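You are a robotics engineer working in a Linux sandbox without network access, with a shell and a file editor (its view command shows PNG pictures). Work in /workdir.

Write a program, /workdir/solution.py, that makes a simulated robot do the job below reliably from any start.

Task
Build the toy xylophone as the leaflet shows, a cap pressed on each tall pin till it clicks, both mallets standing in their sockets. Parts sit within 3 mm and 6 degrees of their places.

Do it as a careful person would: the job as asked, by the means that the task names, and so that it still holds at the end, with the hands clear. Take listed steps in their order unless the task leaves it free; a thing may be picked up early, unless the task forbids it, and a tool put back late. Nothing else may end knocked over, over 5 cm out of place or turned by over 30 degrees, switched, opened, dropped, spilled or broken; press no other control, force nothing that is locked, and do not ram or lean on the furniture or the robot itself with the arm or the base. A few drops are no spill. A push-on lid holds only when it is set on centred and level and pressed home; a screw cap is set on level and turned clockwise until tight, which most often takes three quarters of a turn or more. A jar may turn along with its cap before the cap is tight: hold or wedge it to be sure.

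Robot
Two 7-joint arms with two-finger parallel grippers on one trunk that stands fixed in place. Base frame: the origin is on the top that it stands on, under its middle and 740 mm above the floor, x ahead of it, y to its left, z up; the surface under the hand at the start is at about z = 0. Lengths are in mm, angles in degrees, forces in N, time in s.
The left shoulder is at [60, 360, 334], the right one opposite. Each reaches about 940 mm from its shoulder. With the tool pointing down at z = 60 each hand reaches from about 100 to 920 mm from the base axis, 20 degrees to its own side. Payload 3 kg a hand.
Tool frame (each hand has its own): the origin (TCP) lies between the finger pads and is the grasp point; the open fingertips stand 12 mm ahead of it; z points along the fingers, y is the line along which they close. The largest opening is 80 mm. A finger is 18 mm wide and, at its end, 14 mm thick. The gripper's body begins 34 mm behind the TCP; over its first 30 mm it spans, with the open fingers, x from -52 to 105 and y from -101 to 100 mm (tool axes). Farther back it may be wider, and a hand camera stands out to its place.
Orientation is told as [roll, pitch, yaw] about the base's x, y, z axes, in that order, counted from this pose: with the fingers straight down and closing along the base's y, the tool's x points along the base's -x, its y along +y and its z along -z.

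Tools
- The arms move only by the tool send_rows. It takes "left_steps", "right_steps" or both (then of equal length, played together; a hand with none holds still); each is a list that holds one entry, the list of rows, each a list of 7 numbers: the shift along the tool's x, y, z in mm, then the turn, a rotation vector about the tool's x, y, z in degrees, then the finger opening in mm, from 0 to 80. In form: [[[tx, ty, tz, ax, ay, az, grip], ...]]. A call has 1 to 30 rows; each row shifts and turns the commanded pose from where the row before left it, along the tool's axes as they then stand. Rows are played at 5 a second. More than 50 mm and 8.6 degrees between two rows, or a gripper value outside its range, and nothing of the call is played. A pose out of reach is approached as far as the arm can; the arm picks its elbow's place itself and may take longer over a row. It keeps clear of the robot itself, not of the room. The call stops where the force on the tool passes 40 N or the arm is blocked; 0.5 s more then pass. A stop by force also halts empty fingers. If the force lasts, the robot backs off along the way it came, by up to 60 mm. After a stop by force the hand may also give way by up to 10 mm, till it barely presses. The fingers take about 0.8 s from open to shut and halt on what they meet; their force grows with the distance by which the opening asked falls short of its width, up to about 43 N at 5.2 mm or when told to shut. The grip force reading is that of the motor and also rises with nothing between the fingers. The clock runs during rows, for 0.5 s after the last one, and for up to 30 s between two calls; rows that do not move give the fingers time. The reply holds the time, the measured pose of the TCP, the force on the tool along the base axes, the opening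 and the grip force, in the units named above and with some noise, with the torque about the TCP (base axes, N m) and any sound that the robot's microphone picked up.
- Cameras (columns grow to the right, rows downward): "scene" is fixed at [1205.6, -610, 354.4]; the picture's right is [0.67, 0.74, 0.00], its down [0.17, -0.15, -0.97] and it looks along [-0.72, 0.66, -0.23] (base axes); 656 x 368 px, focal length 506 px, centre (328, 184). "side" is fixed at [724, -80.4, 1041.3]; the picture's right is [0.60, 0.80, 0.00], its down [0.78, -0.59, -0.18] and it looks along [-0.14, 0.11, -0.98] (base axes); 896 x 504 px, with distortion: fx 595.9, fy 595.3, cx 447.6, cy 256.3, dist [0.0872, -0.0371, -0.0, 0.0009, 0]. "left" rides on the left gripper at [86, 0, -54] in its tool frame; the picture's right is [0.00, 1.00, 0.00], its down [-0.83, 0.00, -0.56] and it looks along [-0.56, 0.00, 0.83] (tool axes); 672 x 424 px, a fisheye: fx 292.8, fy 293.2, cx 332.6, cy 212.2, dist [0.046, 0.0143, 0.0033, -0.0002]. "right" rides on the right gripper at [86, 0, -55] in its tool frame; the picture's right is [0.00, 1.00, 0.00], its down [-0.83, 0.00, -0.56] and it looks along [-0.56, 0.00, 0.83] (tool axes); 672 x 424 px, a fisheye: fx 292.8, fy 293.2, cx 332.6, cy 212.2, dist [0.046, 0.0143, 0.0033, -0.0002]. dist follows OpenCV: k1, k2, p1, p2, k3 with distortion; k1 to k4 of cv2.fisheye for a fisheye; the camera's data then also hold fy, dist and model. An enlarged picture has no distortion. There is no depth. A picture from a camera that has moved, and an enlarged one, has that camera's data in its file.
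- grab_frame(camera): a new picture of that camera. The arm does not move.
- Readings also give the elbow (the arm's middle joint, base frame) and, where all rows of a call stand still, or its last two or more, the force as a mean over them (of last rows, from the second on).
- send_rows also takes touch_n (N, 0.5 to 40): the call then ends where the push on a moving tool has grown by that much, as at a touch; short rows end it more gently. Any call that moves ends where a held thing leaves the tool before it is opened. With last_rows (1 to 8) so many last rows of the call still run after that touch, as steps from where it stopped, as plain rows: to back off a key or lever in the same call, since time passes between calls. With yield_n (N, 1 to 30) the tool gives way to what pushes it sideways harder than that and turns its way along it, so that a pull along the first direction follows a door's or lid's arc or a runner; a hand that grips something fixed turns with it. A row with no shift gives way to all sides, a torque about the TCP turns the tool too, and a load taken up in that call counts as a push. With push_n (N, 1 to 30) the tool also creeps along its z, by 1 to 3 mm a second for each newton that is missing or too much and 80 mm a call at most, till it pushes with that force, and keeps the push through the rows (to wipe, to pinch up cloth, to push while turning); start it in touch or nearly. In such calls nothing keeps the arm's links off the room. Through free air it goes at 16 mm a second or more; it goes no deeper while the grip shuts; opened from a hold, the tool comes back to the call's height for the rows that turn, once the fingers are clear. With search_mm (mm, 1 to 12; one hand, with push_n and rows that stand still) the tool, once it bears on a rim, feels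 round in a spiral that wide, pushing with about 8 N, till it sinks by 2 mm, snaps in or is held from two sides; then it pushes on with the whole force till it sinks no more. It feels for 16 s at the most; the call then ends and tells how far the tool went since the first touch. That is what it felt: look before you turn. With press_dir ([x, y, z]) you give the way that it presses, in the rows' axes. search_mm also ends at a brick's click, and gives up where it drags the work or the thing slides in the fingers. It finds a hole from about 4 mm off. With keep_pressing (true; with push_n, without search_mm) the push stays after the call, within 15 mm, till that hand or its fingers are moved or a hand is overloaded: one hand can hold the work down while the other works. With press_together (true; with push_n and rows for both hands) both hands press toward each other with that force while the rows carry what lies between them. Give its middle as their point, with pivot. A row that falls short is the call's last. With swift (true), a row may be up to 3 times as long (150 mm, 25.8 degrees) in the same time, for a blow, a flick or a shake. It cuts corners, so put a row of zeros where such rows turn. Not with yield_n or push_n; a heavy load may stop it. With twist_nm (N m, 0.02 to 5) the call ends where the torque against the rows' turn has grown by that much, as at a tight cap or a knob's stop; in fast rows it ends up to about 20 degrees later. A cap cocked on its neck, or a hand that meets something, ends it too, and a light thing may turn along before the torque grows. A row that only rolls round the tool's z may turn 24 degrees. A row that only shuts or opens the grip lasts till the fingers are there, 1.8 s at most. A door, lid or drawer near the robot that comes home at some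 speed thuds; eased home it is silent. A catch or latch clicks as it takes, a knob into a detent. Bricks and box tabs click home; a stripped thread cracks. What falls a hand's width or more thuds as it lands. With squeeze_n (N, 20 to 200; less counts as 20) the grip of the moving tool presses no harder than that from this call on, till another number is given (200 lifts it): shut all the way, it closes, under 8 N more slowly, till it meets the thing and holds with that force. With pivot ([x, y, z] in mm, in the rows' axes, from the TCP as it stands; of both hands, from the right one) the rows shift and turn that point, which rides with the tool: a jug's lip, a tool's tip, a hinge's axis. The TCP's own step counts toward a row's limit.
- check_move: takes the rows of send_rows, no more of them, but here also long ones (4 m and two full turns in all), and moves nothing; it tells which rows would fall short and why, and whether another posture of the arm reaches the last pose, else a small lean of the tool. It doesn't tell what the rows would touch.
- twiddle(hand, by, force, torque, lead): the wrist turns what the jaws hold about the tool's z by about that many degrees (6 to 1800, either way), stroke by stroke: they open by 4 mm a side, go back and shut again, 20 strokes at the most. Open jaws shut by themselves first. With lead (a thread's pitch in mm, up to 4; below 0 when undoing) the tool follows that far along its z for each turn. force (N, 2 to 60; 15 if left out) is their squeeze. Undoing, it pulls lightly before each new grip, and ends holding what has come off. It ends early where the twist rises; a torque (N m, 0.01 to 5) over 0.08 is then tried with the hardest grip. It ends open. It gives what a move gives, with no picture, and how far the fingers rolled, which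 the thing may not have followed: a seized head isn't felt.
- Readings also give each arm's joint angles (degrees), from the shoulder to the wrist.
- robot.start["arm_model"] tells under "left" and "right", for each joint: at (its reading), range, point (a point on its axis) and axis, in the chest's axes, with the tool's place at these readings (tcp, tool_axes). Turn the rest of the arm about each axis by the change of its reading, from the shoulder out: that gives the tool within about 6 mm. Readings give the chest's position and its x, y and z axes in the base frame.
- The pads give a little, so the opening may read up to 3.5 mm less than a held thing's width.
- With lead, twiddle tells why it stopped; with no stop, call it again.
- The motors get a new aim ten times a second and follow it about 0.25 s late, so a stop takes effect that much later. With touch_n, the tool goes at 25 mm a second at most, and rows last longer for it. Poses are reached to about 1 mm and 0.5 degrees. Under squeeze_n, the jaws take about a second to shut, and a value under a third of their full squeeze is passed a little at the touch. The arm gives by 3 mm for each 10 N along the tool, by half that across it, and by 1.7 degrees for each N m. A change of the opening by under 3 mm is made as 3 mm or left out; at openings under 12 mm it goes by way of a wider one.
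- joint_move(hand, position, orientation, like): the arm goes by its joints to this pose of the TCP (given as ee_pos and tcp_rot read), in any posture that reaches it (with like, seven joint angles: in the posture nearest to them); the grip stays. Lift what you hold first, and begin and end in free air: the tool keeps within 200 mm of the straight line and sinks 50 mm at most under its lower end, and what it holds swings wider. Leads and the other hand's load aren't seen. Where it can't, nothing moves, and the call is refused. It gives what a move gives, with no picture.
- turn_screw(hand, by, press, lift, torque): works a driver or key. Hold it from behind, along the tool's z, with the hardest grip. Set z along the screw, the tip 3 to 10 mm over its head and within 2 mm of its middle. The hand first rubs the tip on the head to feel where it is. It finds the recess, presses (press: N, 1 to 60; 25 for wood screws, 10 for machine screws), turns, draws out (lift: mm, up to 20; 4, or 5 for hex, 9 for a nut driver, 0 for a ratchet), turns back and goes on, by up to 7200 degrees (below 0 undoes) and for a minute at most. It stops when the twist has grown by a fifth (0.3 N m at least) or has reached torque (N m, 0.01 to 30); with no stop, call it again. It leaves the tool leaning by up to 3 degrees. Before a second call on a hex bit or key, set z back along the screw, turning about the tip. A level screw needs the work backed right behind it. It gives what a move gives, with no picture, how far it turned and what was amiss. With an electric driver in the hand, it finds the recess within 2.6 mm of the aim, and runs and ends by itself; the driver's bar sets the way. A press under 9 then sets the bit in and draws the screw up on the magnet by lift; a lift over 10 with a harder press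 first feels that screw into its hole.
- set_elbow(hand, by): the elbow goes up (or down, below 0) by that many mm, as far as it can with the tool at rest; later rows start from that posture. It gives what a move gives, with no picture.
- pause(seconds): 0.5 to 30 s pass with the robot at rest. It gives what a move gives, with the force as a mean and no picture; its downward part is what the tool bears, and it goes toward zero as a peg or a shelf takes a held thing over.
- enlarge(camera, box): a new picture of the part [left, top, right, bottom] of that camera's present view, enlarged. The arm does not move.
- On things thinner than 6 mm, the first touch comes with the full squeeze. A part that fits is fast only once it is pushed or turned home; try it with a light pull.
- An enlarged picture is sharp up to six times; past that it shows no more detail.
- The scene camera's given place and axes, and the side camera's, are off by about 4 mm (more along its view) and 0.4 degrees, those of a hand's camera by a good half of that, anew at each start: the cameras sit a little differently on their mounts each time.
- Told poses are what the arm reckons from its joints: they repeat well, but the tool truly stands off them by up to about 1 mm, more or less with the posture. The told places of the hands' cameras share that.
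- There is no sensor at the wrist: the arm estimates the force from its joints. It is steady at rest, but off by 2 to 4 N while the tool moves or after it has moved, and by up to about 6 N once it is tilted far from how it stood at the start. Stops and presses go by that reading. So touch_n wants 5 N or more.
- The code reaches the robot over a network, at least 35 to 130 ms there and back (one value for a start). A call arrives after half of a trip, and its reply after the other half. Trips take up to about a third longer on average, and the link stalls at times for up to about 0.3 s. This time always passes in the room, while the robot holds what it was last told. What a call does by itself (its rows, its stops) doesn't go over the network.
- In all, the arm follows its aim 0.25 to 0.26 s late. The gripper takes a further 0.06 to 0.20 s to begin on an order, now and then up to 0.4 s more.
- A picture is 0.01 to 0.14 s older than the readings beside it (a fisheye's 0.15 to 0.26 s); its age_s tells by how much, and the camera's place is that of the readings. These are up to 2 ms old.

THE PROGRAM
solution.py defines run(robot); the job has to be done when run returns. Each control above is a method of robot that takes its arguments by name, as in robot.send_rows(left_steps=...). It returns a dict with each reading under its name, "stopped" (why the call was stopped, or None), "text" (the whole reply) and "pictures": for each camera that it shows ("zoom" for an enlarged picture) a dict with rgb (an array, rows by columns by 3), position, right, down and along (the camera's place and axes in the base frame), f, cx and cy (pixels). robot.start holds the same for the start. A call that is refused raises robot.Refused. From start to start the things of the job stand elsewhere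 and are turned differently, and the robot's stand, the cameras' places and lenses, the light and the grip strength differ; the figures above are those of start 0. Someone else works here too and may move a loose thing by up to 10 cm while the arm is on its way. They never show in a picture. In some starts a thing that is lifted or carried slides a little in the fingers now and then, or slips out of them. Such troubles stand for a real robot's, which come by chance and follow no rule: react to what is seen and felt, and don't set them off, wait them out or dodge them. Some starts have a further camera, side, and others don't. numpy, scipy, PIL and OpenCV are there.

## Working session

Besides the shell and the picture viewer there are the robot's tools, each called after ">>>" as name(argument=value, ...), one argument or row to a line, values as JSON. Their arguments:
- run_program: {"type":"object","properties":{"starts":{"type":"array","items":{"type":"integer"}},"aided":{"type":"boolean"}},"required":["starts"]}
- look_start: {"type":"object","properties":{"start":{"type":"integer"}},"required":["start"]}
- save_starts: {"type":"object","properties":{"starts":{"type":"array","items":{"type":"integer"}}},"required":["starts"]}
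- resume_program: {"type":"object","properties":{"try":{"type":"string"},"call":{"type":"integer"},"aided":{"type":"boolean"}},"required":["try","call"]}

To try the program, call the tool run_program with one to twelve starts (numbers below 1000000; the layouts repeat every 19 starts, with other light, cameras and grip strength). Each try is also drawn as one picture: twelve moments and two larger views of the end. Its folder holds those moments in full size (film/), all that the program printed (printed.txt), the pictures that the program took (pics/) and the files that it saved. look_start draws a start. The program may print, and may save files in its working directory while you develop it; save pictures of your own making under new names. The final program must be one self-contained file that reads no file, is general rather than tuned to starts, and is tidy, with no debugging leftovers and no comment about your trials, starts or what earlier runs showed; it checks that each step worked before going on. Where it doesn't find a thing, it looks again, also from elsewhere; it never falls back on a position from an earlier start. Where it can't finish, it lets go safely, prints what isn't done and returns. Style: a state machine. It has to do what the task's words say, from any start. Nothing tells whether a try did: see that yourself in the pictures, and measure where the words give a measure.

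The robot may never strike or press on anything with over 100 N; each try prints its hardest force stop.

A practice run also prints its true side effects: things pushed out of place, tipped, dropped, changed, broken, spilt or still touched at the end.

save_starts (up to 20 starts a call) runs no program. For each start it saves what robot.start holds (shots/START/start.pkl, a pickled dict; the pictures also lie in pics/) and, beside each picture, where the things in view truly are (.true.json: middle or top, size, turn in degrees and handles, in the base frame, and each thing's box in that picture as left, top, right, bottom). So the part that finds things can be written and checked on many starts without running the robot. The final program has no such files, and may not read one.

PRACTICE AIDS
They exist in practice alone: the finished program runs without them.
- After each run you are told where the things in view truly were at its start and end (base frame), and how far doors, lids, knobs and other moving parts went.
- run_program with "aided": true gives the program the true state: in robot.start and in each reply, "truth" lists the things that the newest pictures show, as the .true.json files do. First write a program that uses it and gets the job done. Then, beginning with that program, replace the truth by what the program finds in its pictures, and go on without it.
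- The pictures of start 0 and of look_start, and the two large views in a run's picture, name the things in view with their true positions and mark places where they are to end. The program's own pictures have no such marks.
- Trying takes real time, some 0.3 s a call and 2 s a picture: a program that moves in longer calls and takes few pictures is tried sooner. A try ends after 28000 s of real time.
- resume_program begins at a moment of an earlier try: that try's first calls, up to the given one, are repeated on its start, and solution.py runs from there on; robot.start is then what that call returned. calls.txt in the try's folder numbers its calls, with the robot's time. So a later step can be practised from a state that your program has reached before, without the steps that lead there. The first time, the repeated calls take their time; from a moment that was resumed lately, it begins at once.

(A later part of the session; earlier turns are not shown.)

```bash
cd /workdir && cat src/g_plan.py; cat dev/trace.py dev/mk.sh
```

```text
# ---------------------------------------------------------------- planning

RELAY_COST = 14.0


def box_gap(points, boxes):
    """The least distance of any point from any box; below 0 if one lies inside."""
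    low, high = np.array(boxes, float).transpose(2, 0, 1)
    near = points[((points > low.min(0) - 30) & (points < high.max(0) + 30)).all(1)]
    outside = np.maximum(low - near[:, None], near[:, None] - high)
    gaps = np.linalg.norm(np.maximum(outside, 0), axis=-1) + np.minimum(outside.max(-1), 0)
    return float(gaps.min(initial=30))


def line_gap(points, a, b):
    along = np.clip((points - a) @ (b - a) / ((b - a) @ (b - a)), 0, 1)
    return float(np.linalg.norm(points - a - along[:, None] * (b - a), axis=1).min(initial=500))


def lowest(tool, boxes):
    ranges = np.array(boxes, float) * tool.R[2][:, None]
    return float(tool.p[2] + ranges.min(2).sum(1).min())


def shortfall(value, wanted, unit_size):
    return (max(wanted - value, 0) / unit_size) ** 2


@dataclass
class Reach:
    """A way to put a hand somewhere, and how much speaks against it."""
    cost: float
    arm: Arm
    tool: Pose
    opening: float
    part: Part = None
    grip: Pose = None


class Planner:
    """Weighs tool poses and paths against the things on the table and the reach of the arms."""

    def __init__(self, scene, arms):
        self.scene, self.arms = scene, arms
        bases = [lathe(*[(80, z) for z in steps(20, 380, 30)], centre=arm.shoulder) for arm in arms]
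        self.trunk = np.vstack([*bases, lathe(*[(55, z) for z in steps(10, 105, 20)])])
        self.refresh()

    def refresh(self, without=None):
        self.points = self.scene.obstacles(without)
        self.tall = self.points[self.points[:, 2] > 80]

    def gaps(self, arm, tool, opening):
        """The room around the fingers, the hand and the links behind it."""
        local, fingers = tool.inverse(self.points), finger_boxes(opening)
        elbow, wrist, _ = arm.posture(tool)
        flange, back = tool((0, 0, -130)), tool((0, 0, -240))
        links = min(line_gap(self.tall, a, b) - radius for a, b, radius in ((flange, back, 55), (back, wrist, 60), (wrist, elbow, 70)))
        return (min(box_gap(local, fingers), lowest(tool, fingers) + 3),
                min(box_gap(local, HAND_BOXES), lowest(tool, HAND_BOXES)), min(links, wrist[2] - 60))

    def strain(self, arm, tool):
        """What speaks against a pose from the arm's side alone."""
        _, wrist, roll = arm.posture(tool)
        reach, off_centre = np.linalg.norm(wrist - arm.shoulder), abs(roll + 45)
        if not 215 < reach < 697 or off_centre > 148:
            return np.inf
        return (shortfall(-reach, -640, 15) + shortfall(reach, 270, 20) + shortfall(-off_centre, -110, 15)
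                + shortfall(box_gap(tool.inverse(self.trunk), HAND_BOXES), 30, 10))

    def cost(self, arm, tool, opening):
        strain = self.strain(arm, tool)
        if strain == np.inf:
            return strain
        fingers, hand, links = self.gaps(arm, tool, opening)
        if fingers < -1 or hand < -5 or links < 0:
            return np.inf
        return strain + shortfall(fingers, 2.5, 0.7) + shortfall(hand, 8, 2) + shortfall(links, 30, 8)

    def jaws(self, part, tool):
        """The opening, and the shift along it, that leave the most room on both sides of both fingertips."""
        local = tool.inverse(self.points)
        local = local[(np.abs(local) < 60).all(1)]
        choices = [(play, 0.0) for play in (6, 4, 2.5, 1.5)] + [(play + 2, side * 2) for play in (2.5, 1.5) for side in (-1, 1)]

        def room(choice):
            play, shift = choice
            return min(box_gap(local - (0, shift, 0), finger_boxes(part.width + 2 * play)), play - abs(shift)) + 0.01 * play

        play, shift = max(choices, key=room)
        return part.width + 2 * play, shift, play - abs(shift)

    def seating(self, arm, step, grip):
        """The ways in which an arm can bring a part that it holds by `grip` to its seat, best first."""
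        seat, part, ways = self.scene.frame @ step.seat, step.part, []
        if isinstance(part, Bar):
            targets = [(seat.nudged(rz=yaw).nudged(rx=roll), (roll / 2.5) ** 2) for yaw in (0, 180) for roll in (0, -2, 2, -4, 4)]
            targets = [(t.raised(ON_RAILS + BAR_HEIGHT / 2 + 0.8 - fingertip_height(t @ grip)), c) for t, c in targets]
        else:
            axis = "rz" if isinstance(part, Cap) else "rx"
            targets = [(seat.nudged(**{axis: yaw}), 0.0) for yaw in range(0, 360, 15)]
        opening = (2 * BALL_RADIUS if isinstance(part, Mallet) else part.width) + 8
        for target, effort in targets:
            tool = target @ grip
            effort += abs(arm.posture(tool)[2] - arm.posture(arm.pose)[2]) / 200
            ways.append(Reach(effort + self.cost(arm, tool, opening), arm, tool, opening, part, grip))
        return sorted((way for way in ways if way.cost < np.inf), key=lambda way: way.cost)

    def other(self, arm):
        return self.arms[arm is self.arms[0]]

    def onward_cost(self, arm, step, grip):
        """What speaks against seating a part without setting it down in between."""
        lean = angle_between(grip.R[:, 2], -UP)
        if isinstance(step.part, Mallet):
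            fit_to_pass = grip.R[0, 0] > 0 and 50 < grip.p[0] < 90
            ways = self.seating(self.other(arm), step, Mallet.by_ball) if fit_to_pass else []
        elif isinstance(step.part, Cap):
            ways = self.seating(arm, step, grip) if lean < 7 and grip.p[2] < 15 else []
        else:
            ways = self.seating(arm, step, grip) if lean < 16 and abs(grip.p[0]) < 32 and fingertip_height(grip) > -4.5 else []
        return ways[0].cost if ways else np.inf

    def pickups(self, step, parts, direct=False):
        """Yields the ways to pick up one of these parts, best first, counting what it takes to seat it afterwards."""
        self.refresh()
        ideal = min(self.onward_cost(arm, step, step.part.grips()[0][0]) for arm in self.arms)
        ways = []
        for part in parts:
            self.refresh(part)
            for grip, effort in part.grips():
                tool = part.pose @ grip
                arms = [arm for arm in self.arms if self.strain(arm, tool) < np.inf]
                if arms:
                    opening, shift, play = self.jaws(part, tool)
                    tool = tool.nudged(y=shift)
                for arm in arms:
                    cost = effort + self.cost(arm, tool, opening) + shortfall(play, 2.5, 0.7) + arm.pose.distance(tool) / 400
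                    cost += abs(arm.posture(tool)[2] - arm.posture(arm.pose)[2]) / 200
                    if cost < np.inf:
                        ways.append((cost, len(ways), False, Reach(cost, arm, tool, opening, part, grip)))
        heapq.heapify(ways)
        while ways:
            cost, number, counted, way = heapq.heappop(ways)
            if counted:
                yield way
                continue
            self.refresh(way.part)
            onward = self.onward_cost(way.arm, step, way.grip) - min(ideal, 1e3)
            way.cost += onward if direct else min(onward, RELAY_COST)
            if way.cost < np.inf:
                heapq.heappush(ways, (way.cost, number, True, way))

    def set_downs(self, arm, step):
        """Yields free places on the table for the held part from which it can be taken straight to its seat."""
        self.refresh()
        part, ways = arm.part, []
        things = cKDTree(self.points[self.points[:, 2] < 80, :2])
        outline_points = part.cloud[::3]
        low, high = self.scene.trodden.min(0), self.scene.trodden.max(0)
        for x, y, yaw in itertools.product(steps(low[0], high[0], 20), steps(low[1], high[1], 20), range(0, 360, 30)):
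            pose = part.lying(x, y, yaw)
            room = things.query((x, y))[0] > 20 and things.query(pose(outline_points)[:, :2])[0].min()
            if room > 12 and self.scene.on_table(pose(outline_points[[0, -1]])):
                tool = pose @ arm.grip
                strain = self.strain(arm, tool) + min(self.strain(self.other(arm), tool.nudged(rz=r)) for r in (0, 180)).clip(0, 20)
                ways.append(Reach(strain + shortfall(room, 35, 8) + arm.pose.distance(tool) / 200, arm, tool, part.width + 10, part))
        spares = []
        for way in sorted(ways, key=lambda way: way.cost)[:40]:
            self.refresh()
            if self.cost(arm, way.tool, way.opening) < 15:
                trial = copy.copy(part)
                trial.pose = way.tool @ arm.grip.inverse
                onward = next(self.pickups(step, [trial], direct=True), None) if len(spares) < 8 else None
                if onward and onward.cost < RELAY_COST:
                    yield way
                else:
                    spares.append(way)
        yield from spares

    def hand_overs(self, giver):
        """Poses of a mallet between the two hands, best first."""
        self.refresh()
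        along, ways = unit((0, giver.side, -1)), []
        for x, y, z in itertools.product((460, 520, 580), (-150, -50, 50, 150), (205, 260, 330)):
            mallet = Pose((x, y, z), axes(along, (0, giver.side, 1)))
            taking = self.taking(mallet)
            cost = self.cost(giver, mallet @ giver.grip, 30) + self.cost(self.other(giver), taking, 45) + z / 40
            room = np.linalg.norm(self.points - mallet((STICK_END, 0, 0)), axis=1).min()
            ways.append((cost + shortfall(room, 70, 10) + abs(x - 520) / 100 + abs(y - 50 * giver.side) / 200, len(ways), mallet))
        return [mallet for cost, _, mallet in sorted(ways) if cost < np.inf]

    @staticmethod
    def taking(mallet):
        """The tool pose that takes a mallet by its ball, the camera on the robot's side."""
        return Pose(mallet(Mallet.by_ball.p), axes((-1, 0, 0), mallet.R[:, 0]))

    def room(self, arm, tool):
        """The least gap around a travelling hand and what it holds."""
        fingers, hand, links = self.gaps(arm, tool, max(arm.opening, arm.asked))
        if not arm.part:
            return min(fingers, hand, links)
        pose = tool @ arm.grip.inverse
        extents = [list(zip(s.points.min(0), s.points.max(0))) for s in arm.part.solids]
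        return min(fingers, hand, links, box_gap(pose.inverse(self.points), extents), lowest(pose, extents))

    def routes(self, arm, goal):
        """Yields clear paths to a pose, the plainest first."""
        self.refresh()
        start = arm.pose
        needed = min(12.0, self.room(arm, start) - 1, self.room(arm, goal) - 1)
        aside = self.scene.leaflet.R[:, 0] if self.scene.leaflet else np.array([1.0, 0, 0])
        low, top = sorted((start.p[2], goal.p[2]))
        for height, detour in itertools.product((None, top, max(top, low + 120), max(top, 340)), (0, 80, 160, 280)):
            a, b = (pose if height is None else pose.raised(height - pose.p[2]) for pose in (start, goal))
            path = arm.path(a, b, [(a.p + b.p) / 2 + detour * aside])
            if height is not None:
                path = arm.path(start, a) + path + arm.path(b, goal)
            within = all(215 < np.linalg.norm(arm.posture(pose)[1] - arm.shoulder) < 705 for pose in path[1:])
            if within and all(self.room(arm, pose) >= needed for pose in path):
                yield path




# ======== dev tracing (not part of the final program)
import time as _time, pickle as _pickle, traceback as _tb, sys as _sys
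_LOG=open('trace.txt','w');_S={'t':0,'n':0,'truth':[]}
def _log(*a): print(*a,file=_LOG,flush=True)
def _f(p): return '%s y%.1f t%.1f'%(np.round(p.p,1).tolist(),p.yaw,min(angle_between(p.R[:,2],UP),angle_between(p.R[:,2],-UP)))
class _Robot:
    def __init__(s,r): s._r=r;s.start=r.start;s.Refused=r.Refused
    def __getattr__(s,name):
        def call(**k):
            rep=getattr(s._r,name)(**k);_S['n']+=1;_S['t']=rep.get('t',_S['t'])
            if rep.get('truth'): _S['truth']=rep['truth']
            h='left' if 'left_steps' in k or k.get('hand')=='left' else 'right'
            opts={a:b for a,b in k.items() if 'steps' not in a and a!='press_dir'}
            if name in('send_rows','set_elbow','joint_move'):
                _log('  #%d %s %s %d %s ->'%(_S['n'],name[:4],h[0],len(k.get(h+'_steps',[[]])[0]),opts or ''),rep[h+'_ee_pos'],rep[h+'_tcp_rot'],'w',rep[h+'_grip_width'],'F',rep[h+'_force'],'q',[round(q) for q in rep[h+'_joint angles']],(rep['stopped'] or '')[:110],[l for l in rep['text'].splitlines() if l.startswith('heard')] or '')
            elif name=='check_move':
                if 'fall short' in rep['text']: _log('  #%d check'%_S['n'],rep['text'][:200].replace('\n',' '))
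            else: _log('  #%d'%_S['n'],name,k.get('camera'))
            return rep
        return call
_fit=fit
def fit(views,solids,pose,*a,**k):
    r=_fit(views,solids,pose,*a,**k);who=_sys._getframe(1).f_code.co_qualname
    if 'find' not in who:
        d=pose.inverse@r.pose
        _log('    fit',who.split('.')[1] if '.' in who else who,_f(r.pose),'d',np.round(d.p,2).tolist(),np.round(turn_of(d.R),1).tolist(),'n%d s%.2f f%.2f'%(r.length,r.support,r.fill),*(['mount',r.mount.p.round(2),turn_of(r.mount.R).round(2)] if r.mount.p.any() else []))
    return r
def _wrap(name):
    f=getattr(Builder,name)
    def g(self):
        _log('STATE',name,self.step.words if self.step else '',self.arm.name,'t=%.0f'%_S['t'],'cpu=%.0f'%_time.process_time())
        try: nxt=f(self)
        except Trouble as e: _log('TROUBLE',e);raise
        if name in('choose','aim') and self.way: _log('    way',self.way.arm.name,'cost %.1f'%self.way.cost,_f(self.way.tool),'open',self.way.opening,'grip',_f(self.way.grip))
        if name in('survey','calibrate'): _log('    frame',self.scene.frame and _f(self.scene.frame),'leaflet',self.scene.leaflet and _f(self.scene.leaflet),[(p.name,p.pose.p[:2].round().tolist()) for p in self.scene.loose])
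        return nxt
    setattr(Builder,name,g)
for _n in 'survey calibrate choose search aim grasp deliver set_down seat_bar check_bar seat_cap check_cap hand_over seat_mallet check_mallet recover inspect finish'.split(): _wrap(_n)
def run(robot):
    t=_time.time();b=Builder(_Robot(robot))
    try: b.run()
    except Exception: _log(_tb.format_exc());raise
    finally: _log('END real %.0f cpu %.0f'%(_time.time()-t,_time.process_time()),'done',sum(s.done for s in b.scene.steps),'troubles',sum(s.troubles for s in b.scene.steps))
#!/bin/bash
cd /workdir; cat src/*.py > dev/main.py
if [ "$1" = final ]; then cp dev/main.py solution.py; else cat dev/main.py dev/trace.py > solution.py; fi
python3 -c "import sys;sys.path.insert(0,'dev');import main"
```

```bash
cd /workdir && cat src/h_builder.py
```

```text
# ---------------------------------------------------------------- the state machine

WORK_AREA = (400.0, 0.0), 440.0
OUTLOOKS = [("left", (430, 270, 400, -90)), ("right", (450, -290, 400, 90)), ("right", (560, -60, 380, 150)),
            ("left", (560, 120, 380, -150)), ("left", (480, 100, 380, 0)), ("right", (480, -150, 380, 0)),
            ("left", (450, 100, 380, 60)), ("right", (450, -200, 380, -70))]
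HOVER, LOW_LOOK, WIDE = 85.0, 28.0, 50.0
MOST_TROUBLES = 10


class Builder:
    """Each state is a method that does its work and returns the next state, or None at the end."""

    def __init__(self, robot):
        self.arms = [Arm(robot, name, self.take_readings) for name in ("left", "right")]
        self.scene = Scene()
        self.planner = Planner(self.scene, self.arms)
        self.step = self.way = self.last_seen = None
        self.troubles = self.inspections = 0

    def run(self):
        state = self.survey
        while state:
            try:
                state = state()
            except Trouble as trouble:
                state = self.after(trouble)
        for step in self.scene.steps:
            if not step.done:
                print("Not done:", step.words)

    # ---- helpers

    def take_readings(self, reply):
        for arm in self.arms:
            arm.read(reply)

    def route(self, arm, goal, then=()):
        """A clear path to `goal` from which the poses `then` can be reached as well, or None."""
        onward = [pose for a, b in zip([goal, *then], then) for pose in arm.path(a, b)[1:]]
        for path in itertools.islice(self.planner.routes(arm, goal), 3):
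            if arm.can_follow(path + onward, arm.asked):
                return path
            if onward and arm.can_follow(path, arm.asked):
                break
        return None

    def travel(self, arm, goal, then=()):
        """Takes a hand to a pose. Returns False, without moving, if there is no way."""
        path = self.route(arm, goal, then)
        if path:
            arm.follow(path)
            arm.raise_elbow()
            if arm.pose.distance(goal) > 4:
                arm.move(goal)
        return bool(path)

    def engage(self, arm):
        """Makes `arm` the working arm and moves the other out of its way."""
        self.arm, other = arm, self.planner.other(arm)
        if other.pose.distance(other.park) > 20 and not self.travel(other, other.park):
            raise Trouble(f"the {other.name} arm finds no way to stand aside")

    def outlooks(self):
        """Yields views of the whole table from one place after another."""
        for name, place in OUTLOOKS:
            self.engage(next(arm for arm in self.arms if arm.name == name))
            self.arm.asked = 80.0
            if self.travel(self.arm, pointing_down(*place)):
                yield self.arm.look()

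    def views_of(self, point, heights=(130, 190, 130, 190)):
        """Yields views of a place on the table by the working arm, from several sides."""
        arm = self.arm
        outward = (np.asarray(point) - arm.shoulder) * (1, 1, 0)
        spot = arm.shoulder + unit(outward) * np.clip(np.linalg.norm(outward), 380, 640)
        turns = (-75, -25, 25, 75) if arm.side * heading(outward) < 0 else (75, 25, -25, -75)
        for height, by in zip(heights, turns):
            for more in (0, 60, 160):
                if self.travel(arm, pointing_down(*spot[:2], height + more, heading(outward) + by - 15 * arm.side)):
                    yield arm.look()
                    break

    def candidates(self):
        return [part for part in self.scene.loose if part.like(self.step.part)]

    def held_covers(self, arm):
        return [solid.at(arm.held_pose()) for solid in arm.part.solids if solid.look != "hole"] if arm.part else []

    def measure_grip(self, arm):
        """Sees how the part sits between the fingers now."""
        part, view, pose = arm.part, arm.look_closely(), arm.held_pose()
        if isinstance(part, Mallet):
            starts = [Pose(pose.p, arm.pose.nudged(ry=lean).R @ arm.pose.R.T @ pose.R) for lean in (0, -4, 4, -9, 9, -15, 15)]
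            fits = [fit([view], part.solids, start, (1, 1, 1, 0, 4, 4), (5, 3, 1.5, 0.8)) for start in starts]
        else:
            pose = Pose(pose.p, axes(arm.pose.R[:, 0], pose.R[:, 2])) if isinstance(part, Cap) else pose
            fits = [fit([view], part.solids, pose, part.in_hand, (2.5, 1.5, 0.8, 0.5))]
            if fits[0].support < 0.75:
                fits += [fit([view], part.solids, pose.nudged(x=shift, ry=lean), (8, 0.5, 4, 0.5, 8, 0.5)[:5] + part.in_hand[5:],
                             (5, 3, 1.5, 0.8, 0.5)) for shift in (-6, 0, 6) for lean in (-14, 0, 14)]
        best = max(fits, key=lambda f: f.support + 0.03 * (f is fits[0]))
        if best.support > 0.4:
            arm.grip = best.pose.inverse @ arm.pose
        return best.support > 0.4

    def measure_frame(self, arm):
        """Measures the frame from where the hand is; if it is not where it was, looks for it from higher up."""
        view = arm.look()
        if self.scene.track_frame([view], self.held_covers(arm)):
            return view
        for view in self.views_of(self.scene.frame.p, (260,) * 4):
            found = self.scene.find_frame(view, self.scene.frame.p, 160)
            if found:
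                self.scene.frame = found.pose
                break
        raise Trouble("the frame is not where it was")

    def retreat(self, arm, by):
        arm.move(arm.pose.raised(min(by, 15)), 8)
        arm.move(arm.pose.raised(by - 15))

    # ---- states: getting to know the table

    def survey(self):
        """Finds the leaflet's stand and the frame."""
        for arm in self.arms:
            arm.move(arm.pose.raised(400 - arm.pose.p[2]))
        views, leaflets, frames = [], [], []
        for view in self.outlooks():
            views.append(view)
            leaflets += filter(None, [self.scene.find_leaflet(view, *WORK_AREA)])
            self.scene.leaflet = best_fit(leaflets).pose if leaflets else None
            frames += filter(None, [self.scene.find_frame(view, *WORK_AREA)])
            if len(views) >= 3 and leaflets and frames:
                break
        if not frames:
            print("The frame is nowhere to be seen.")
            return self.finish
        self.scene.frame = best_fit(frames).pose
        self.scene.scan(views[0], *WORK_AREA)
        self.scene.note_table()
        self.overviews = views
        return self.calibrate

    def calibrate(self):
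        """Learns where each camera truly sits on its hand from views of the frame."""
        scene = self.scene
        for arm in sorted(self.arms, key=lambda arm: arm is not self.arm):
            self.engage(arm)
            views = list(self.views_of(scene.frame.p))
            found = best_fit(filter(None, (scene.find_frame(view, scene.frame.p, 120) for view in views[-1:])))
            frame = found.pose if found else scene.frame
            for fine, spans in ((False, (6, 4, 2.5)), (True, (1.5, 1, 0.8))):
                result = fit(views, scene.frame_solids(fine), frame, ON_TABLE, spans, scene.covers(), (3, 3, 4, 0.15, 0.15, 0.15))
                frame, arm.mount = result.pose, arm.mount @ result.mount
                for view in views:
                    view.camera = view.camera @ result.mount
            if result.support < 0.6 or len(views) < 3:
                arm.mount = Pose()
                raise Trouble(f"the {arm.name} camera's views of the frame do not agree")
            scene.frame = frame
            if scene.leaflet:
                near = fit(views, [leaflet_solid()], scene.leaflet, (10, 3, 0, 0, 0, 2), (12, 6, 3, 2))
                scene.leaflet = near.pose if near.quality > 0.6 and near.length > 200 else scene.leaflet
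        return self.choose

    # ---- states: fetching a part

    def choose(self):
        """Takes the next step of the leaflet and brings a hand over a part for it."""
        self.step = next((s for s in self.scene.steps if not s.done), None)
        if not self.step:
            return self.inspect
        if not self.candidates():
            return self.search
        for self.way in itertools.islice(self.planner.pickups(self.step, self.candidates()), 60):
            self.engage(self.way.arm)
            self.arm.asked = WIDE
            if self.travel(self.arm, self.way.tool.raised(HOVER), [self.way.tool]):
                return self.aim
        self.scene.loose = [part for part in self.scene.loose if not part.like(self.step.part)]
        raise Trouble(f"no hand gets at the {self.step.part.name}")

    def search(self):
        """Looks for a part that is not where it was: first nearby, then over the whole table."""
        if self.last_seen is not None:
            self.arm.asked = 80.0
            for view in self.views_of(self.last_seen, (220,) * 4):
                self.scene.scan(view, self.last_seen, 220)
                if self.candidates():
                    return self.choose
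        for view in self.outlooks():
            self.scene.scan(view, *WORK_AREA)
            if self.candidates():
                return self.choose
        print(f"No {self.step.part.name} is to be seen.")
        return self.finish

    def aim(self):
        """Looks at the part and its neighbours from above and settles on a grip."""
        self.last_seen = self.way.part.pose.p
        self.scene.scan(self.arm.look(), self.last_seen, 130)
        near = [part for part in self.candidates() if np.linalg.norm(part.pose.p - self.last_seen) < 15]
        if not near:
            raise Trouble(f"the {self.step.part.name} is not where it was")
        hover = self.arm.pose
        for way in itertools.islice(self.planner.pickups(self.step, near), 60):
            if way.arm is self.arm and self.travel(self.arm, way.tool.raised(HOVER), [way.tool]):
                self.way = way
                return self.grasp
        raise Trouble(f"no grip on the {self.step.part.name} from {hover.p.round()}")

    def grasp(self):
        """Looks once more from just above the part, then takes it and lifts it."""
        arm, way, part = self.arm, self.way, self.way.part
        arm.asked = way.opening
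        arm.move(way.tool.raised(LOW_LOOK), 20)
        freedom = {Bar: ON_TABLE, Cap: (9, 9, 0, 0, 0, 0), Mallet: (3, 3, 0, 0, 0, 2)}[type(part)]
        seen = fit([arm.look()], part.solids, part.pose, freedom, (3, 1.5, 1))
        if seen.quality < 0.45:
            self.retreat(arm, HOVER - LOW_LOOK)
            self.scene.scan(arm.look(), self.last_seen, 160)
            raise Trouble(f"the {part.name} is not between the fingers")
        tool, part.pose = seen.pose @ part.pose.inverse @ way.tool, seen.pose
        arm.settle(tool.raised(14))
        if arm.feel(tool, 7) > 2.5:
            raise Trouble(f"a finger touched something beside the {part.name}")
        arm.set_fingers(0)
        if abs(arm.opening - part.width + 1.3) > 2.2:
            arm.set_fingers(way.opening)
            raise Trouble(f"the fingers did not close on the {part.name}")
        grip = part.pose.inverse @ arm.pose
        arm.part, arm.grip = part, Pose(grip.p - grip.R[:, 1] * (grip.p @ grip.R[:, 1]), grip.R)
        self.scene.loose.remove(part)
        self.retreat(arm, 70)
        return self.deliver

    def deliver(self):
        """Decides where the held part goes: to its seat, to the other hand, or on the table for a better grip."""
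        arm, step = self.arm, self.step
        if isinstance(arm.part, Mallet) and angle_between(arm.grip.R[:, 2], (1, 0, 0)) < 45:
            return self.seat_mallet
        if not isinstance(arm.part, Mallet):
            self.measure_grip(arm)
        self.planner.refresh()
        ideal = min(self.planner.onward_cost(a, step, step.part.grips()[0][0]) for a in self.arms)
        cost = self.planner.onward_cost(arm, step, arm.grip)
        if cost == np.inf or cost > ideal + RELAY_COST + 5:
            return self.set_down
        return {Bar: self.seat_bar, Cap: self.seat_cap, Mallet: self.hand_over}[type(arm.part)]

    def set_down(self):
        """Lays the held part on a free place of the table."""
        arm, part = self.arm, self.arm.part
        for way in itertools.islice(self.planner.set_downs(arm, self.step), 12):
            if self.travel(arm, way.tool.raised(60), [way.tool]):
                arm.move(way.tool.raised(10), 15)
                arm.feel(way.tool, 6)
                part.pose = way.tool @ arm.grip.inverse
                arm.let_go(way.opening)
                self.scene.loose.append(part)
                self.retreat(arm, HOVER)
                return self.choose
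        raise Trouble(f"there is no place to set the {part.name} down")

    # ---- states: seating a part

    def line_up(self, lift):
        """Brings the held part `lift` above its seat, by what the camera shows of both. Returns the way in, or None."""
        arm, step = self.arm, self.step
        self.planner.refresh()
        for way in self.planner.seating(arm, step, arm.grip)[:12]:
            if self.travel(arm, way.tool.raised(lift + 10), [way.tool]):
                break
        else:
            return None
        self.last_seen = way.tool.p
        target = self.scene.frame.inverse @ way.tool @ arm.grip.inverse
        for _ in range(3):
            self.measure_grip(arm)
            self.measure_frame(arm)
            before, way.tool = way.tool, self.scene.frame @ target @ arm.grip
            if way.tool.distance(before) < 3 and angle_between(way.tool.R[:, 2], before.R[:, 2]) < 2:
                arm.settle(way.tool.raised(lift))
                return way
            self.planner.refresh()
            if self.planner.cost(arm, way.tool, way.opening) == np.inf:
                break
            arm.move(way.tool.raised(lift + 10), 10)
        raise Trouble(f"the {arm.part.name} does not keep still over its seat")

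    def seat_bar(self):
        """Threads the bar on its two pins and lets it slide down the last few mm, where the fingers have no room."""
        arm = self.arm
        lift = TALL_PIN_TOP + 2.5 - (RAIL_TOP + BAR_HEIGHT / 2 - fingertip_height(arm.grip) + 0.8)
        way = self.line_up(lift)
        if not way:
            return self.set_down
        arm.feel(way.tool, 8)
        if arm.held_pose().p[2] - BAR_HEIGHT / 2 > SHORT_PIN_TOP - 3.5:
            raise Trouble(f"the {arm.part.name} stands on a pin")
        arm.let_go(way.opening)
        self.retreat(arm, 60)
        return self.check_bar

    def bar_offsets(self, view, step):
        """How far each hole of a bar is from where it belongs, or None if the bar is not seen near its seat."""
        bar, seat = step.part, self.scene.frame @ step.seat
        starts = [seat, seat.raised(4), seat.nudged(z=3, ry=4), seat.nudged(z=3, ry=-4)]
        fits = [fit([view], bar.solids[:1], start, (3, 3, 3, 1, 3, 2), (3, 1.5, 1)) for start in starts]
        best = max(fits, key=lambda f: f.support + 0.05 * (f is fits[0]))
        return best.pose(bar.holes) - seat(bar.holes) if best.quality > 0.5 else None

    def check_bar(self):
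        """Sees whether the bar lies flat on both pins, and presses it down if it hangs on them."""
        arm, step = self.arm, self.step
        for _ in range(3):
            offsets = self.bar_offsets(self.measure_frame(arm), step)
            if offsets is None or np.abs(offsets[:, :2]).max() > 2.5:
                break
            if offsets[:, 2].max() < 1.8:
                step.done = True
                return self.choose
            top = (self.scene.frame @ step.seat)(step.part.holes[offsets[:, 2].argmax()] * (0.5, 0, 1))
            self.push_with_fingertips(top, offsets[:, 2].max(), 10)
        raise Trouble(f"the {step.part.name} does not lie on its pins")

    def push_with_fingertips(self, top, margin, force):
        arm = self.arm
        tool = Pose(top + FINGER_TIP * UP, axes(arm.pose.R[:, 0], -UP))
        arm.set_fingers(0)
        arm.settle(tool.raised(margin + 5))
        arm.feel(tool.raised(-1), 7)
        arm.press(force)
        self.retreat(arm, 65)
        arm.set_fingers(WIDE)

    def seat_cap(self):
        """Puts the cap on its pin and presses till it clicks."""
        arm, step = self.arm, self.step
        way = self.line_up(TALL_PIN_TOP + 2.5 - (CAP_SEAT - CAP_HEIGHT / 2))
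        if not way:
            return self.set_down
        arm.heard.clear()
        if arm.feel(way.tool, 8) > 5 and step.troubles:
            arm.press(10, search_mm=3)
        if arm.pose.p[2] - way.tool.p[2] > 5:
            raise Trouble("the cap stands on its pin's tip")
        for force in (18, 30):
            if not self.clicked():
                arm.press(force)
        arm.let_go(way.opening)
        self.retreat(arm, 60)
        return self.check_cap

    def clicked(self):
        return any("snap" in sound or "click" in sound for sound in self.arm.heard)

    def sees_seated(self, view, step):
        seat = self.scene.frame @ step.seat
        seen = fit([view], step.part.solids[:1], seat, (2, 2, 2, 0, 0, 0), (4, 2, 1))
        return seen.quality > 0.45 and seen.pose.distance(seat) < 6

    def check_cap(self):
        """Sees whether the cap stayed on its pin, and presses again if no click was heard."""
        arm, step = self.arm, self.step
        for force in (28, 35, None):
            if not self.sees_seated(self.measure_frame(arm), step):
                raise Trouble("the cap is not on its pin")
            if self.clicked() or force is None:
                break
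            self.push_with_fingertips(self.scene.frame(step.seat.p) + CAP_HEIGHT / 2 * UP, 5, force)
        if not self.clicked():
            print("No click was heard from", step.words)
        step.done = True
        return self.choose

    def hand_over(self):
        """One hand offers the mallet by its stick, the other takes it by the ball."""
        giver, taker, part = self.arm, self.planner.other(self.arm), self.arm.part
        for pose in self.planner.hand_overs(giver)[:8]:
            if self.travel(giver, pose @ giver.grip):
                break
        else:
            raise Trouble("the mallet cannot be offered")
        self.last_seen, taker.asked = pose.p, WIDE
        if not self.travel(taker, self.planner.taking(pose).nudged(z=-70)):
            raise Trouble("the other hand does not get to the mallet")
        for back in (25, 0):
            view, covers = taker.look_closely(), [solid.at(giver.pose) for solid in hand_solids(giver.opening)]
            pose = giver.held_pose()
            ball = best_fit(fit([view], [part.ball], pose.nudged(x=x, z=z), (9, 1, 9, 0, 0, 0), (8, 4, 2, 1))
                            for x, z in ((0, 0), (0, -14), (0, 14), (-14, 0), (14, 0)))
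            pinched = giver.pose((0, 0, 4.5))
            start = Pose(ball.pose.p, axes(pose.R[:, 1], pinched - ball.pose.p) @ axes((0, 1, 0), (1, 0, 0)).T)
            seen = fit([view], part.solids, start, (3, 1, 3, 0, 3, 0.5), (3, 1.5, 1), covers)
            if ball.quality < 0.5:
                raise Trouble("the mallet's ball is not seen")
            giver.grip = seen.pose.inverse @ giver.pose
            taker.move(self.planner.taking(seen.pose).nudged(z=-back), 12)
        taker.move(self.planner.taking(seen.pose), 12)
        taker.set_fingers(0)
        if abs(taker.opening - 2 * BALL_RADIUS + 2) > 3:
            taker.set_fingers(WIDE)
            taker.move(taker.pose.nudged(z=-70))
            raise Trouble("the fingers did not close on the ball")
        taker.part, taker.grip = part, giver.held_pose().inverse @ taker.pose
        self.arm = taker
        giver.let_go(30)
        giver.move(giver.pose.nudged(z=-25), 10)
        giver.move(giver.pose.nudged(z=-45).raised(20))
        self.engage(taker)
        return self.seat_mallet

    def seat_mallet(self):
        """Lowers the mallet into its socket till it stands on the bottom."""
        arm = self.arm
        self.measure_grip(arm)
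        way = self.line_up(SOCKET_TOP + 4 - PLATE_TOP)
        if not way:
            raise Trouble("the socket is out of reach")
        if arm.feel(way.tool.raised(-2), 7) > 15 and self.step.troubles:
            arm.press(8, search_mm=5)
        if arm.pose.p[2] - way.tool.p[2] > 6:
            raise Trouble("the mallet stands on its socket's rim")
        arm.let_go(way.opening + 6)
        self.retreat(arm, 70)
        return self.check_mallet

    def check_mallet(self):
        if not self.sees_seated(self.measure_frame(self.arm), self.step):
            raise Trouble("the mallet does not stand in its socket")
        self.step.done = True
        return self.choose

    # ---- states: trouble and the end

    def after(self, trouble):
        """Counts a trouble and chooses between trying again and giving up."""
        print("Trouble:", trouble)
        counter = self.step or self
        counter.troubles += 1
        if counter.troubles > MOST_TROUBLES + 3:
            return None
        return self.finish if counter.troubles > MOST_TROUBLES else self.recover

    def recover(self):
        """Gets the hands into free air and takes up the work where it stands."""
        for arm in self.arms:
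            if arm.part and arm.opening < 0.6 * arm.part.width:
                self.last_seen = arm.pose.p
                arm.let_go(WIDE)
            clear_height = 205 if isinstance(arm.part, Mallet) and arm.opening > 20 else 95
            if arm.pose.p[2] < clear_height - 15:
                self.retreat(arm, clear_height - arm.pose.p[2])
        if not self.step:
            return self.survey
        self.engage(self.arm)
        if self.arm.part:
            return self.deliver
        self.scene.scan(self.arm.look(), self.arm.pose.p, 160)
        return self.choose

    def inspect(self):
        """Looks over the finished xylophone from above."""
        return self.finish

    def finish(self):
        """Puts down whatever is still held and takes both hands away."""
        for arm in self.arms:
            arm.asked = arm.asked if arm.part else 80.0
            self.travel(arm, arm.park)
        return None


def run(robot):
    Builder(robot).run()
```

```bash
cd /workdir && sed -n 14,135p runs/014_start0/trace.txt | cut -c1-230
```

```text
STATE calibrate  right t=25 cpu=10
  #18 send r 25  -> [538.7, -182.5, 130.1] [0.0, 0.3, -39.4] w 79.9 F [3.2, 0.2, 1.3] q [30, 14, -10, 135, 5, 32, 56]  
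  #19 grab_frame right
  #21 send r 8  -> [539.1, -183.0, 190.7] [-0.2, -0.1, 10.2] w 79.9 F [2.2, 0.6, 0.9] q [26, 6, -5, 134, 0, 40, 10]  
  #22 grab_frame right
  #24 send r 8  -> [540.1, -182.2, 129.4] [-0.1, -0.1, 60.3] w 79.9 F [1.0, 0.2, 1.7] q [20, 14, 0, 135, 0, 31, -40]  
  #25 grab_frame right
  #27 send r 8  -> [539.4, -182.8, 190.7] [0.0, 0.2, 110.3] w 79.9 F [1.7, 1.4, -0.6] q [15, 6, 6, 134, -1, 40, -89]  
  #28 grab_frame right
    fit calibrate [538.6, -184.2, 0.0] y-152.9 t0.0 d [1.43, 0.29, 0.0] [0.0, 0.0, 0.1] n2411 s0.89 f0.95 mount [-0.63  0.1  -2.49] [-0.09  0.16  0.11]
    fit calibrate [539.0, -183.9, 0.0] y-152.8 t0.0 d [-0.48, -0.05, 0.0] [0.0, 0.0, 0.0] n3916 s0.90 f0.97 mount [ 0.19 -0.19  0.65] [-0.03 -0.02 -0.02]
    fit calibrate [290.6, -68.2, 0.0] y5.8 t0.0 d [-1.93, -0.08, 0.0] [0.0, 0.0, 0.2] n488 s0.77 f1.00
  #30 send r 19  -> [381.3, -620.8, 449.3] [0.1, 0.1, -30.0] w 79.9 F [2.3, 0.8, 0.5] q [-24, -27, -13, 128, -6, 79, -4]  
  #32 send l 23  -> [479.9, -121.4, 132.1] [0.0, 0.0, -138.6] w 79.9 F [-2.0, -0.2, 1.4] q [34, 31, 16, 107, -12, 43, -82]  
  #33 grab_frame left
  #35 send l 8  -> [482.9, -120.0, 190.0] [-0.3, 0.0, -88.7] w 79.9 F [0.1, -0.4, -1.2] q [40, 25, 9, 106, -5, 49, -37]  
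  #36 grab_frame left
  #38 send l 8  -> [483.6, -120.7, 130.5] [0.1, 0.0, -38.8] w 79.9 F [0.5, -0.7, -0.2] q [50, 31, -1, 107, 1, 43, 9]  
  #39 grab_frame left
  #41 send l 8  -> [482.7, -120.8, 189.6] [0.1, -0.1, 11.6] w 79.9 F [-0.7, -0.3, -0.1] q [57, 25, -9, 106, 5, 49, 57]  
  #42 grab_frame left
    fit calibrate [539.0, -183.7, 0.0] y-152.7 t0.0 d [2.85, 1.71, 0.0] [0.0, 0.0, 0.1] n2457 s0.85 f0.92 mount [ 0.06  1.54 -5.39] [0.07 0.03 0.03]
    fit calibrate [539.3, -183.8, 0.0] y-152.7 t0.0 d [-0.29, 0.19, 0.0] [0.0, 0.0, -0.0] n4034 s0.88 f0.95 mount [0.23 0.63 0.56] [ 0.07 -0.04 -0.02]
    fit calibrate [291.7, -71.4, 0.0] y6.5 t0.0 d [0.71, -3.34, 0.0] [0.0, 0.0, 0.7] n537 s0.62 f0.99
    frame [539.3, -183.8, 0.0] y-152.7 t0.0 leaflet [291.7, -71.4, 0.0] y6.5 t0.0 [('red bar', [449.0, 190.0]), ('orange bar', [450.0, 150.0]), ('yellow bar', [459.0, 110.0]), ('green bar', [460.0, 71.0]), ('teal bar', [616.0, 282
STATE choose  left t=61 cpu=12
  #44 send l 21  -> [381.9, 621.8, 446.7] [-0.4, 0.3, 30.0] w 79.9 F [-0.7, -0.5, 0.9] q [23, -42, -46, 126, -28, 86, 17]  
  #45 set_ l 0 {'hand': 'left', 'by': 150} -> [382.1, 621.5, 446.5] [-0.3, 0.3, 30.0] w 79.9 F [-0.2, 0.5, 0.1] q [-21, -27, -15, 128, -6, 79, -3]  
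  #46 send l 2  -> [379.4, 620.4, 450.3] [-0.2, -0.2, 30.0] w 79.9 F [-0.8, -0.4, 0.4] q [-21, -28, -14, 128, -7, 79, -3]  
  #48 send r 24  -> [446.2, 190.2, 100.7] [-0.1, 0.3, 0.3] w 49.9 F [1.2, 0.4, 2.2] q [29, 43, 30, 97, -28, 48, 71]  
  #49 set_ r 0 {'hand': 'right', 'by': 150} -> [447.6, 190.3, 101.0] [0.0, 0.3, 0.3] w 49.9 F [2.6, 0.1, 1.6] q [51, 39, 4, 98, -4, 44, 57]  
    way right cost 9.6 [449.3, 189.7, 15.0] y-179.8 t0.0 open 26.0 grip [0.0, 0.0, 10.0] y180.0 t0.0
STATE aim the red bar on its pins right t=78 cpu=13
  #50 grab_frame right
  #52 send r 2  -> [450.4, 189.1, 99.6] [0.2, 0.0, 0.0] w 49.9 F [0.4, 0.9, 2.1] q [51, 39, 4, 98, -4, 43, 57]  
    way right cost 3.7 [450.9, 189.5, 15.0] y-180.0 t0.0 open 26.0 grip [0.0, 0.0, 10.0] y180.0 t0.0
STATE grasp the red bar on its pins right t=80 cpu=15
  #53 send r 4  -> [451.3, 189.9, 42.9] [-0.2, -0.2, -0.1] w 25.9 F [1.6, 1.7, 1.0] q [52, 45, 4, 96, -4, 39, 58]  
  #54 grab_frame right
    fit grasp [450.5, 189.2, 5.0] y0.1 t0.0 d [-0.45, -0.23, 0.0] [0.0, 0.0, 0.1] n209 s0.86 f1.00
  #55 send r 2  -> [450.6, 188.6, 33.2] [0.1, 0.1, -0.1] w 25.9 F [1.7, 0.2, 2.8] q [51, 46, 4, 96, -4, 38, 57]  
  #56 send r 2  -> [450.5, 188.9, 30.8] [0.1, 0.1, 0.4] w 25.9 F [2.0, 1.1, 2.5] q [51, 47, 4, 96, -4, 38, 57]  
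  #57 send r 2  -> [450.5, 188.9, 28.2] [-0.2, -0.3, -0.1] w 25.9 F [1.6, 0.9, 2.3] q [52, 47, 3, 96, -5, 38, 58]  
  #58 send r 5 {'touch_n': 7} -> [450.1, 189.6, 15.3] [0.1, 0.1, 0.4] w 25.9 F [1.8, -0.7, 3.3] q [51, 48, 4, 95, -4, 37, 57]  
  #59 send r 2  -> [450.5, 190.4, 15.4] [0.1, 0.1, 0.5] w 21.6 F [1.5, -0.8, 2.8] q [51, 49, 4, 95, -4, 37, 57]  
  #60 send r 3  -> [450.5, 190.1, 30.8] [0.1, 0.1, 0.4] w 21.6 F [1.7, 1.3, -0.8] q [51, 47, 4, 96, -4, 38, 57]  
  #61 send r 3  -> [451.3, 189.8, 86.0] [0.1, 0.1, 0.4] w 21.6 F [1.4, -0.3, 0.1] q [51, 40, 4, 97, -4, 42, 56]  
STATE deliver the red bar on its pins right t=90 cpu=15
  #62 enlarge right
    fit measure_grip [450.7, 189.8, 75.0] y0.3 t0.1 d [-0.52, -0.06, -0.59] [0.0, -0.1, 0.3] n171 s0.99 f0.96
STATE seat_bar the red bar on its pins right t=90 cpu=15
  #64 send r 16  -> [652.9, -124.7, 78.7] [0.3, 0.2, 117.1] w 21.6 F [2.1, 1.1, 0.7] q [0, 39, 22, 106, -22, 40, -81]  
  #65 set_ r 0 {'hand': 'right', 'by': 150} -> [653.1, -123.9, 79.0] [0.3, 0.3, 117.1] w 21.6 F [1.8, 0.9, -0.2] q [11, 37, 11, 106, -11, 38, -88]  
  #66 enlarge right
    fit measure_grip [653.7, -124.4, 68.3] y117.1 t0.4 d [-0.15, -0.29, 0.32] [0.0, -0.4, 0.1] n158 s0.97 f1.00
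  #67 grab_frame right
    fit track_frame [535.0, -185.4, 0.0] y-153.0 t0.0 d [4.6, -0.53, 0.0] [0.0, 0.0, -0.3] n424 s0.80 f0.87
    fit track_frame [536.1, -184.8, 0.0] y-153.0 t0.0 d [-1.27, -0.02, 0.0] [0.0, 0.0, 0.0] n680 s0.74 f0.91
  #68 send r 2  -> [650.7, -125.6, 78.7] [0.1, 0.7, 117.1] w 21.6 F [1.5, 0.6, 0.6] q [12, 36, 11, 107, -11, 38, -88]  
  #69 enlarge right
    fit measure_grip [651.7, -125.9, 67.9] y117.0 t0.2 d [0.14, -0.41, -0.13] [0.0, 0.1, -0.0] n159 s0.99 f1.00
  #70 grab_frame right
    fit track_frame [534.9, -185.4, 0.0] y-152.9 t0.0 d [1.35, -0.05, 0.0] [0.0, 0.0, 0.0] n419 s0.80 f0.88
    fit track_frame [536.2, -184.7, 0.0] y-153.0 t0.0 d [-1.42, -0.03, 0.0] [0.0, 0.0, -0.0] n678 s0.74 f0.92
  #71 send r 2  -> [650.7, -125.0, 74.1] [0.1, 0.7, 117.1] w 21.6 F [1.7, 1.3, 1.7] q [12, 37, 10, 107, -12, 37, -88]  
  #72 send r 2  -> [650.0, -126.0, 70.7] [-0.2, 0.1, 117.1] w 21.6 F [1.3, 0.9, 0.6] q [11, 37, 11, 108, -11, 36, -88]  
  #73 send r 2  -> [650.7, -125.2, 68.8] [0.1, 0.7, 117.1] w 21.6 F [2.5, 0.9, 0.5] q [12, 37, 10, 107, -12, 37, -88]  
  #74 send r 6 {'touch_n': 8} -> [651.5, -126.0, 65.9] [0.0, 0.9, 117.0] w 21.6 F [1.5, 1.4, 2.4] q [12, 38, 10, 107, -12, 36, -87] stopped in row 4 (right hand): the force on the tool changed by as much as was asked; the commande
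TROUBLE the red bar stands on a pin
STATE recover the red bar on its pins right t=100 cpu=15
  #75 send r 3  -> [650.7, -126.1, 80.5] [0.2, 0.4, 117.0] w 21.6 F [2.4, 1.2, 1.8] q [11, 36, 11, 107, -11, 38, -88]  
  #76 send r 2  -> [650.7, -125.8, 94.5] [0.2, 0.4, 117.0] w 21.6 F [2.2, 0.5, 0.5] q [11, 34, 11, 108, -11, 39, -88]  
STATE deliver the red bar on its pins right t=103 cpu=15
  #77 enlarge right
    fit measure_grip [651.5, -126.6, 83.8] y117.0 t0.3 d [-0.47, 0.37, 0.1] [-0.0, 0.5, 0.0] n170 s1.00 f0.99
STATE seat_bar the red bar on its pins right t=103 cpu=16
  #79 send r 2  -> [651.0, -125.0, 79.1] [0.2, 0.4, 117.0] w 21.6 F [3.5, 0.1, 2.0] q [11, 36, 11, 107, -11, 38, -88]  
  #80 enlarge right
    fit measure_grip [651.9, -125.4, 68.3] y117.0 t0.3 d [0.33, -0.28, -0.11] [0.0, -0.0, 0.0] n171 s1.00 f0.99
  #81 grab_frame right
    fit track_frame [535.2, -185.5, 0.0] y-152.9 t0.0 d [1.24, 0.27, 0.0] [0.0, 0.0, 0.0] n421 s0.81 f0.87
    fit track_frame [536.3, -184.9, 0.0] y-152.9 t0.0 d [-1.29, -0.05, 0.0] [0.0, 0.0, -0.0] n679 s0.73 f0.91
  #82 send r 2  -> [650.8, -126.1, 74.2] [-0.1, -0.2, 117.0] w 21.6 F [2.6, 0.0, 2.5] q [10, 37, 11, 107, -11, 37, -88]  
  #83 send r 2  -> [650.7, -125.9, 70.5] [-0.1, -0.2, 117.0] w 21.6 F [2.6, -1.2, 1.9] q [11, 37, 11, 107, -11, 37, -88]  
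  #84 send r 2  -> [650.8, -124.8, 69.0] [0.2, 0.4, 117.5] w 21.6 F [2.7, -1.6, 1.6] q [11, 37, 11, 107, -12, 37, -88]  
  #85 send r 2  -> [650.0, -125.5, 68.9] [0.2, 0.4, 117.0] w 21.6 F [2.9, -0.7, 1.8] q [11, 37, 11, 107, -12, 37, -88]  
  #86 send r 2  -> [651.2, -125.9, 69.6] [-0.1, -0.2, 117.0] w 21.6 F [1.6, -0.5, 0.6] q [11, 37, 11, 107, -11, 37, -88]  
  #87 send r 2  -> [651.2, -125.9, 69.6] [-0.1, -0.2, 117.0] w 21.6 F [1.5, -0.6, 0.2] q [11, 37, 11, 107, -11, 37, -88]  
  #88 send r 6 {'touch_n': 8} -> [651.2, -126.0, 66.6] [0.4, 0.0, 117.0] w 21.6 F [2.0, -0.3, 1.6] q [11, 38, 11, 107, -11, 37, -88] stopped in row 3 (right hand): the force on the tool changed by as much as was asked; the command
TROUBLE the red bar stands on a pin
STATE recover the red bar on its pins right t=111 cpu=16
  #89 send r 3  -> [650.5, -125.8, 81.3] [0.4, -0.1, 117.0] w 21.6 F [1.2, 0.7, -2.6] q [10, 36, 12, 107, -11, 38, -88]  
  #90 send r 2  -> [650.6, -125.6, 94.9] [0.4, -0.1, 117.0] w 21.6 F [2.5, -0.2, 0.1] q [10, 35, 12, 107, -11, 40, -89]  
STATE deliver the red bar on its pins right t=113 cpu=16
  #91 enlarge right
    fit measure_grip [651.3, -125.7, 84.1] y117.0 t0.3 d [0.22, 0.01, -0.01] [-0.0, 0.2, -0.0] n171 s0.99 f0.99
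STATE seat_bar the red bar on its pins right t=113 cpu=16
  #93 send r 2  -> [650.9, -126.0, 78.8] [-0.2, 0.2, 117.0] w 21.6 F [2.2, 0.1, 2.9] q [11, 36, 12, 108, -12, 37, -88]  
  #94 enlarge right
    fit measure_grip [651.7, -126.5, 67.8] y117.0 t0.4 d [-0.25, 0.19, -0.15] [0.0, -0.0, -0.0] n173 s1.00 f1.00
  #95 grab_frame right
    fit track_frame [534.1, -186.0, 0.0] y-153.0 t0.0 d [2.42, -0.02, 0.0] [0.0, 0.0, -0.0] n415 s0.82 f0.86
    fit track_frame [534.5, -185.7, 0.0] y-153.0 t0.0 d [-0.44, -0.07, 0.0] [0.0, 0.0, -0.0] n670 s0.67 f0.91
  #96 send r 2  -> [649.2, -126.9, 73.7] [-0.1, -0.3, 117.0] w 21.6 F [2.4, 1.0, 2.9] q [10, 37, 12, 108, -11, 37, -88]  
  #97 send r 2  -> [649.3, -126.6, 71.5] [0.4, -0.1, 117.0] w 21.6 F [2.6, 0.0, 3.1] q [10, 37, 12, 107, -11, 37, -88]  
  #98 send r 2  -> [648.5, -126.0, 69.2] [-0.1, -0.3, 117.5] w 21.6 F [2.2, 0.3, 2.8] q [10, 37, 12, 108, -12, 36, -89]  
  #99 send r 2  -> [649.2, -126.4, 69.2] [0.2, 0.4, 117.0] w 21.6 F [1.6, -0.1, 2.7] q [11, 37, 11, 107, -12, 37, -88]  
  #100 send r 2  -> [649.2, -126.9, 70.0] [-0.1, -0.2, 117.0] w 21.6 F [2.6, 0.0, 1.9] q [10, 37, 12, 108, -11, 36, -88]  
  #101 send r 2  -> [649.1, -126.8, 69.9] [-0.1, -0.2, 117.0] w 21.6 F [2.4, 0.2, 1.8] q [10, 37, 12, 108, -11, 36, -88]  
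  #102 send r 6 {'touch_n': 8} -> [649.4, -126.3, 66.2] [0.4, 0.0, 117.0] w 21.6 F [2.5, 0.1, 2.4] q [11, 38, 11, 107, -12, 37, -88] stopped in row 3 (right hand): the force on the tool changed by as much as was asked; the command
TROUBLE the red bar stands on a pin
STATE recover the red bar on its pins right t=121 cpu=16
  #103 send r 3  -> [649.2, -126.1, 81.4] [0.4, -0.1, 117.0] w 21.6 F [-0.1, -0.4, 0.0] q [10, 36, 12, 107, -11, 38, -88]  
  #104 send r 2  -> [649.2, -126.1, 95.4] [0.4, -0.1, 117.0] w 21.6 F [1.1, 0.2, 0.9] q [10, 34, 12, 108, -11, 40, -88]  
STATE deliver the red bar on its pins right t=123 cpu=16
  #105 enlarge right
    fit measure_grip [649.7, -126.6, 84.4] y117.0 t0.4 d [0.07, 0.17, -0.02] [-0.0, 0.2, 0.0] n170 s0.99 f0.99
STATE seat_bar the red bar on its pins right t=123 cpu=16
  #107 send r 2  -> [649.2, -127.2, 78.6] [-0.1, -0.2, 117.0] w 21.6 F [1.5, 0.6, 2.4] q [10, 36, 12, 108, -11, 37, -88]  
  #108 enlarge right
    fit measure_grip [650.0, -127.6, 68.1] y117.0 t0.2 d [-0.08, -0.21, 0.43] [0.0, -0.2, -0.0] n171 s0.99 f0.98
  #109 grab_frame right
```

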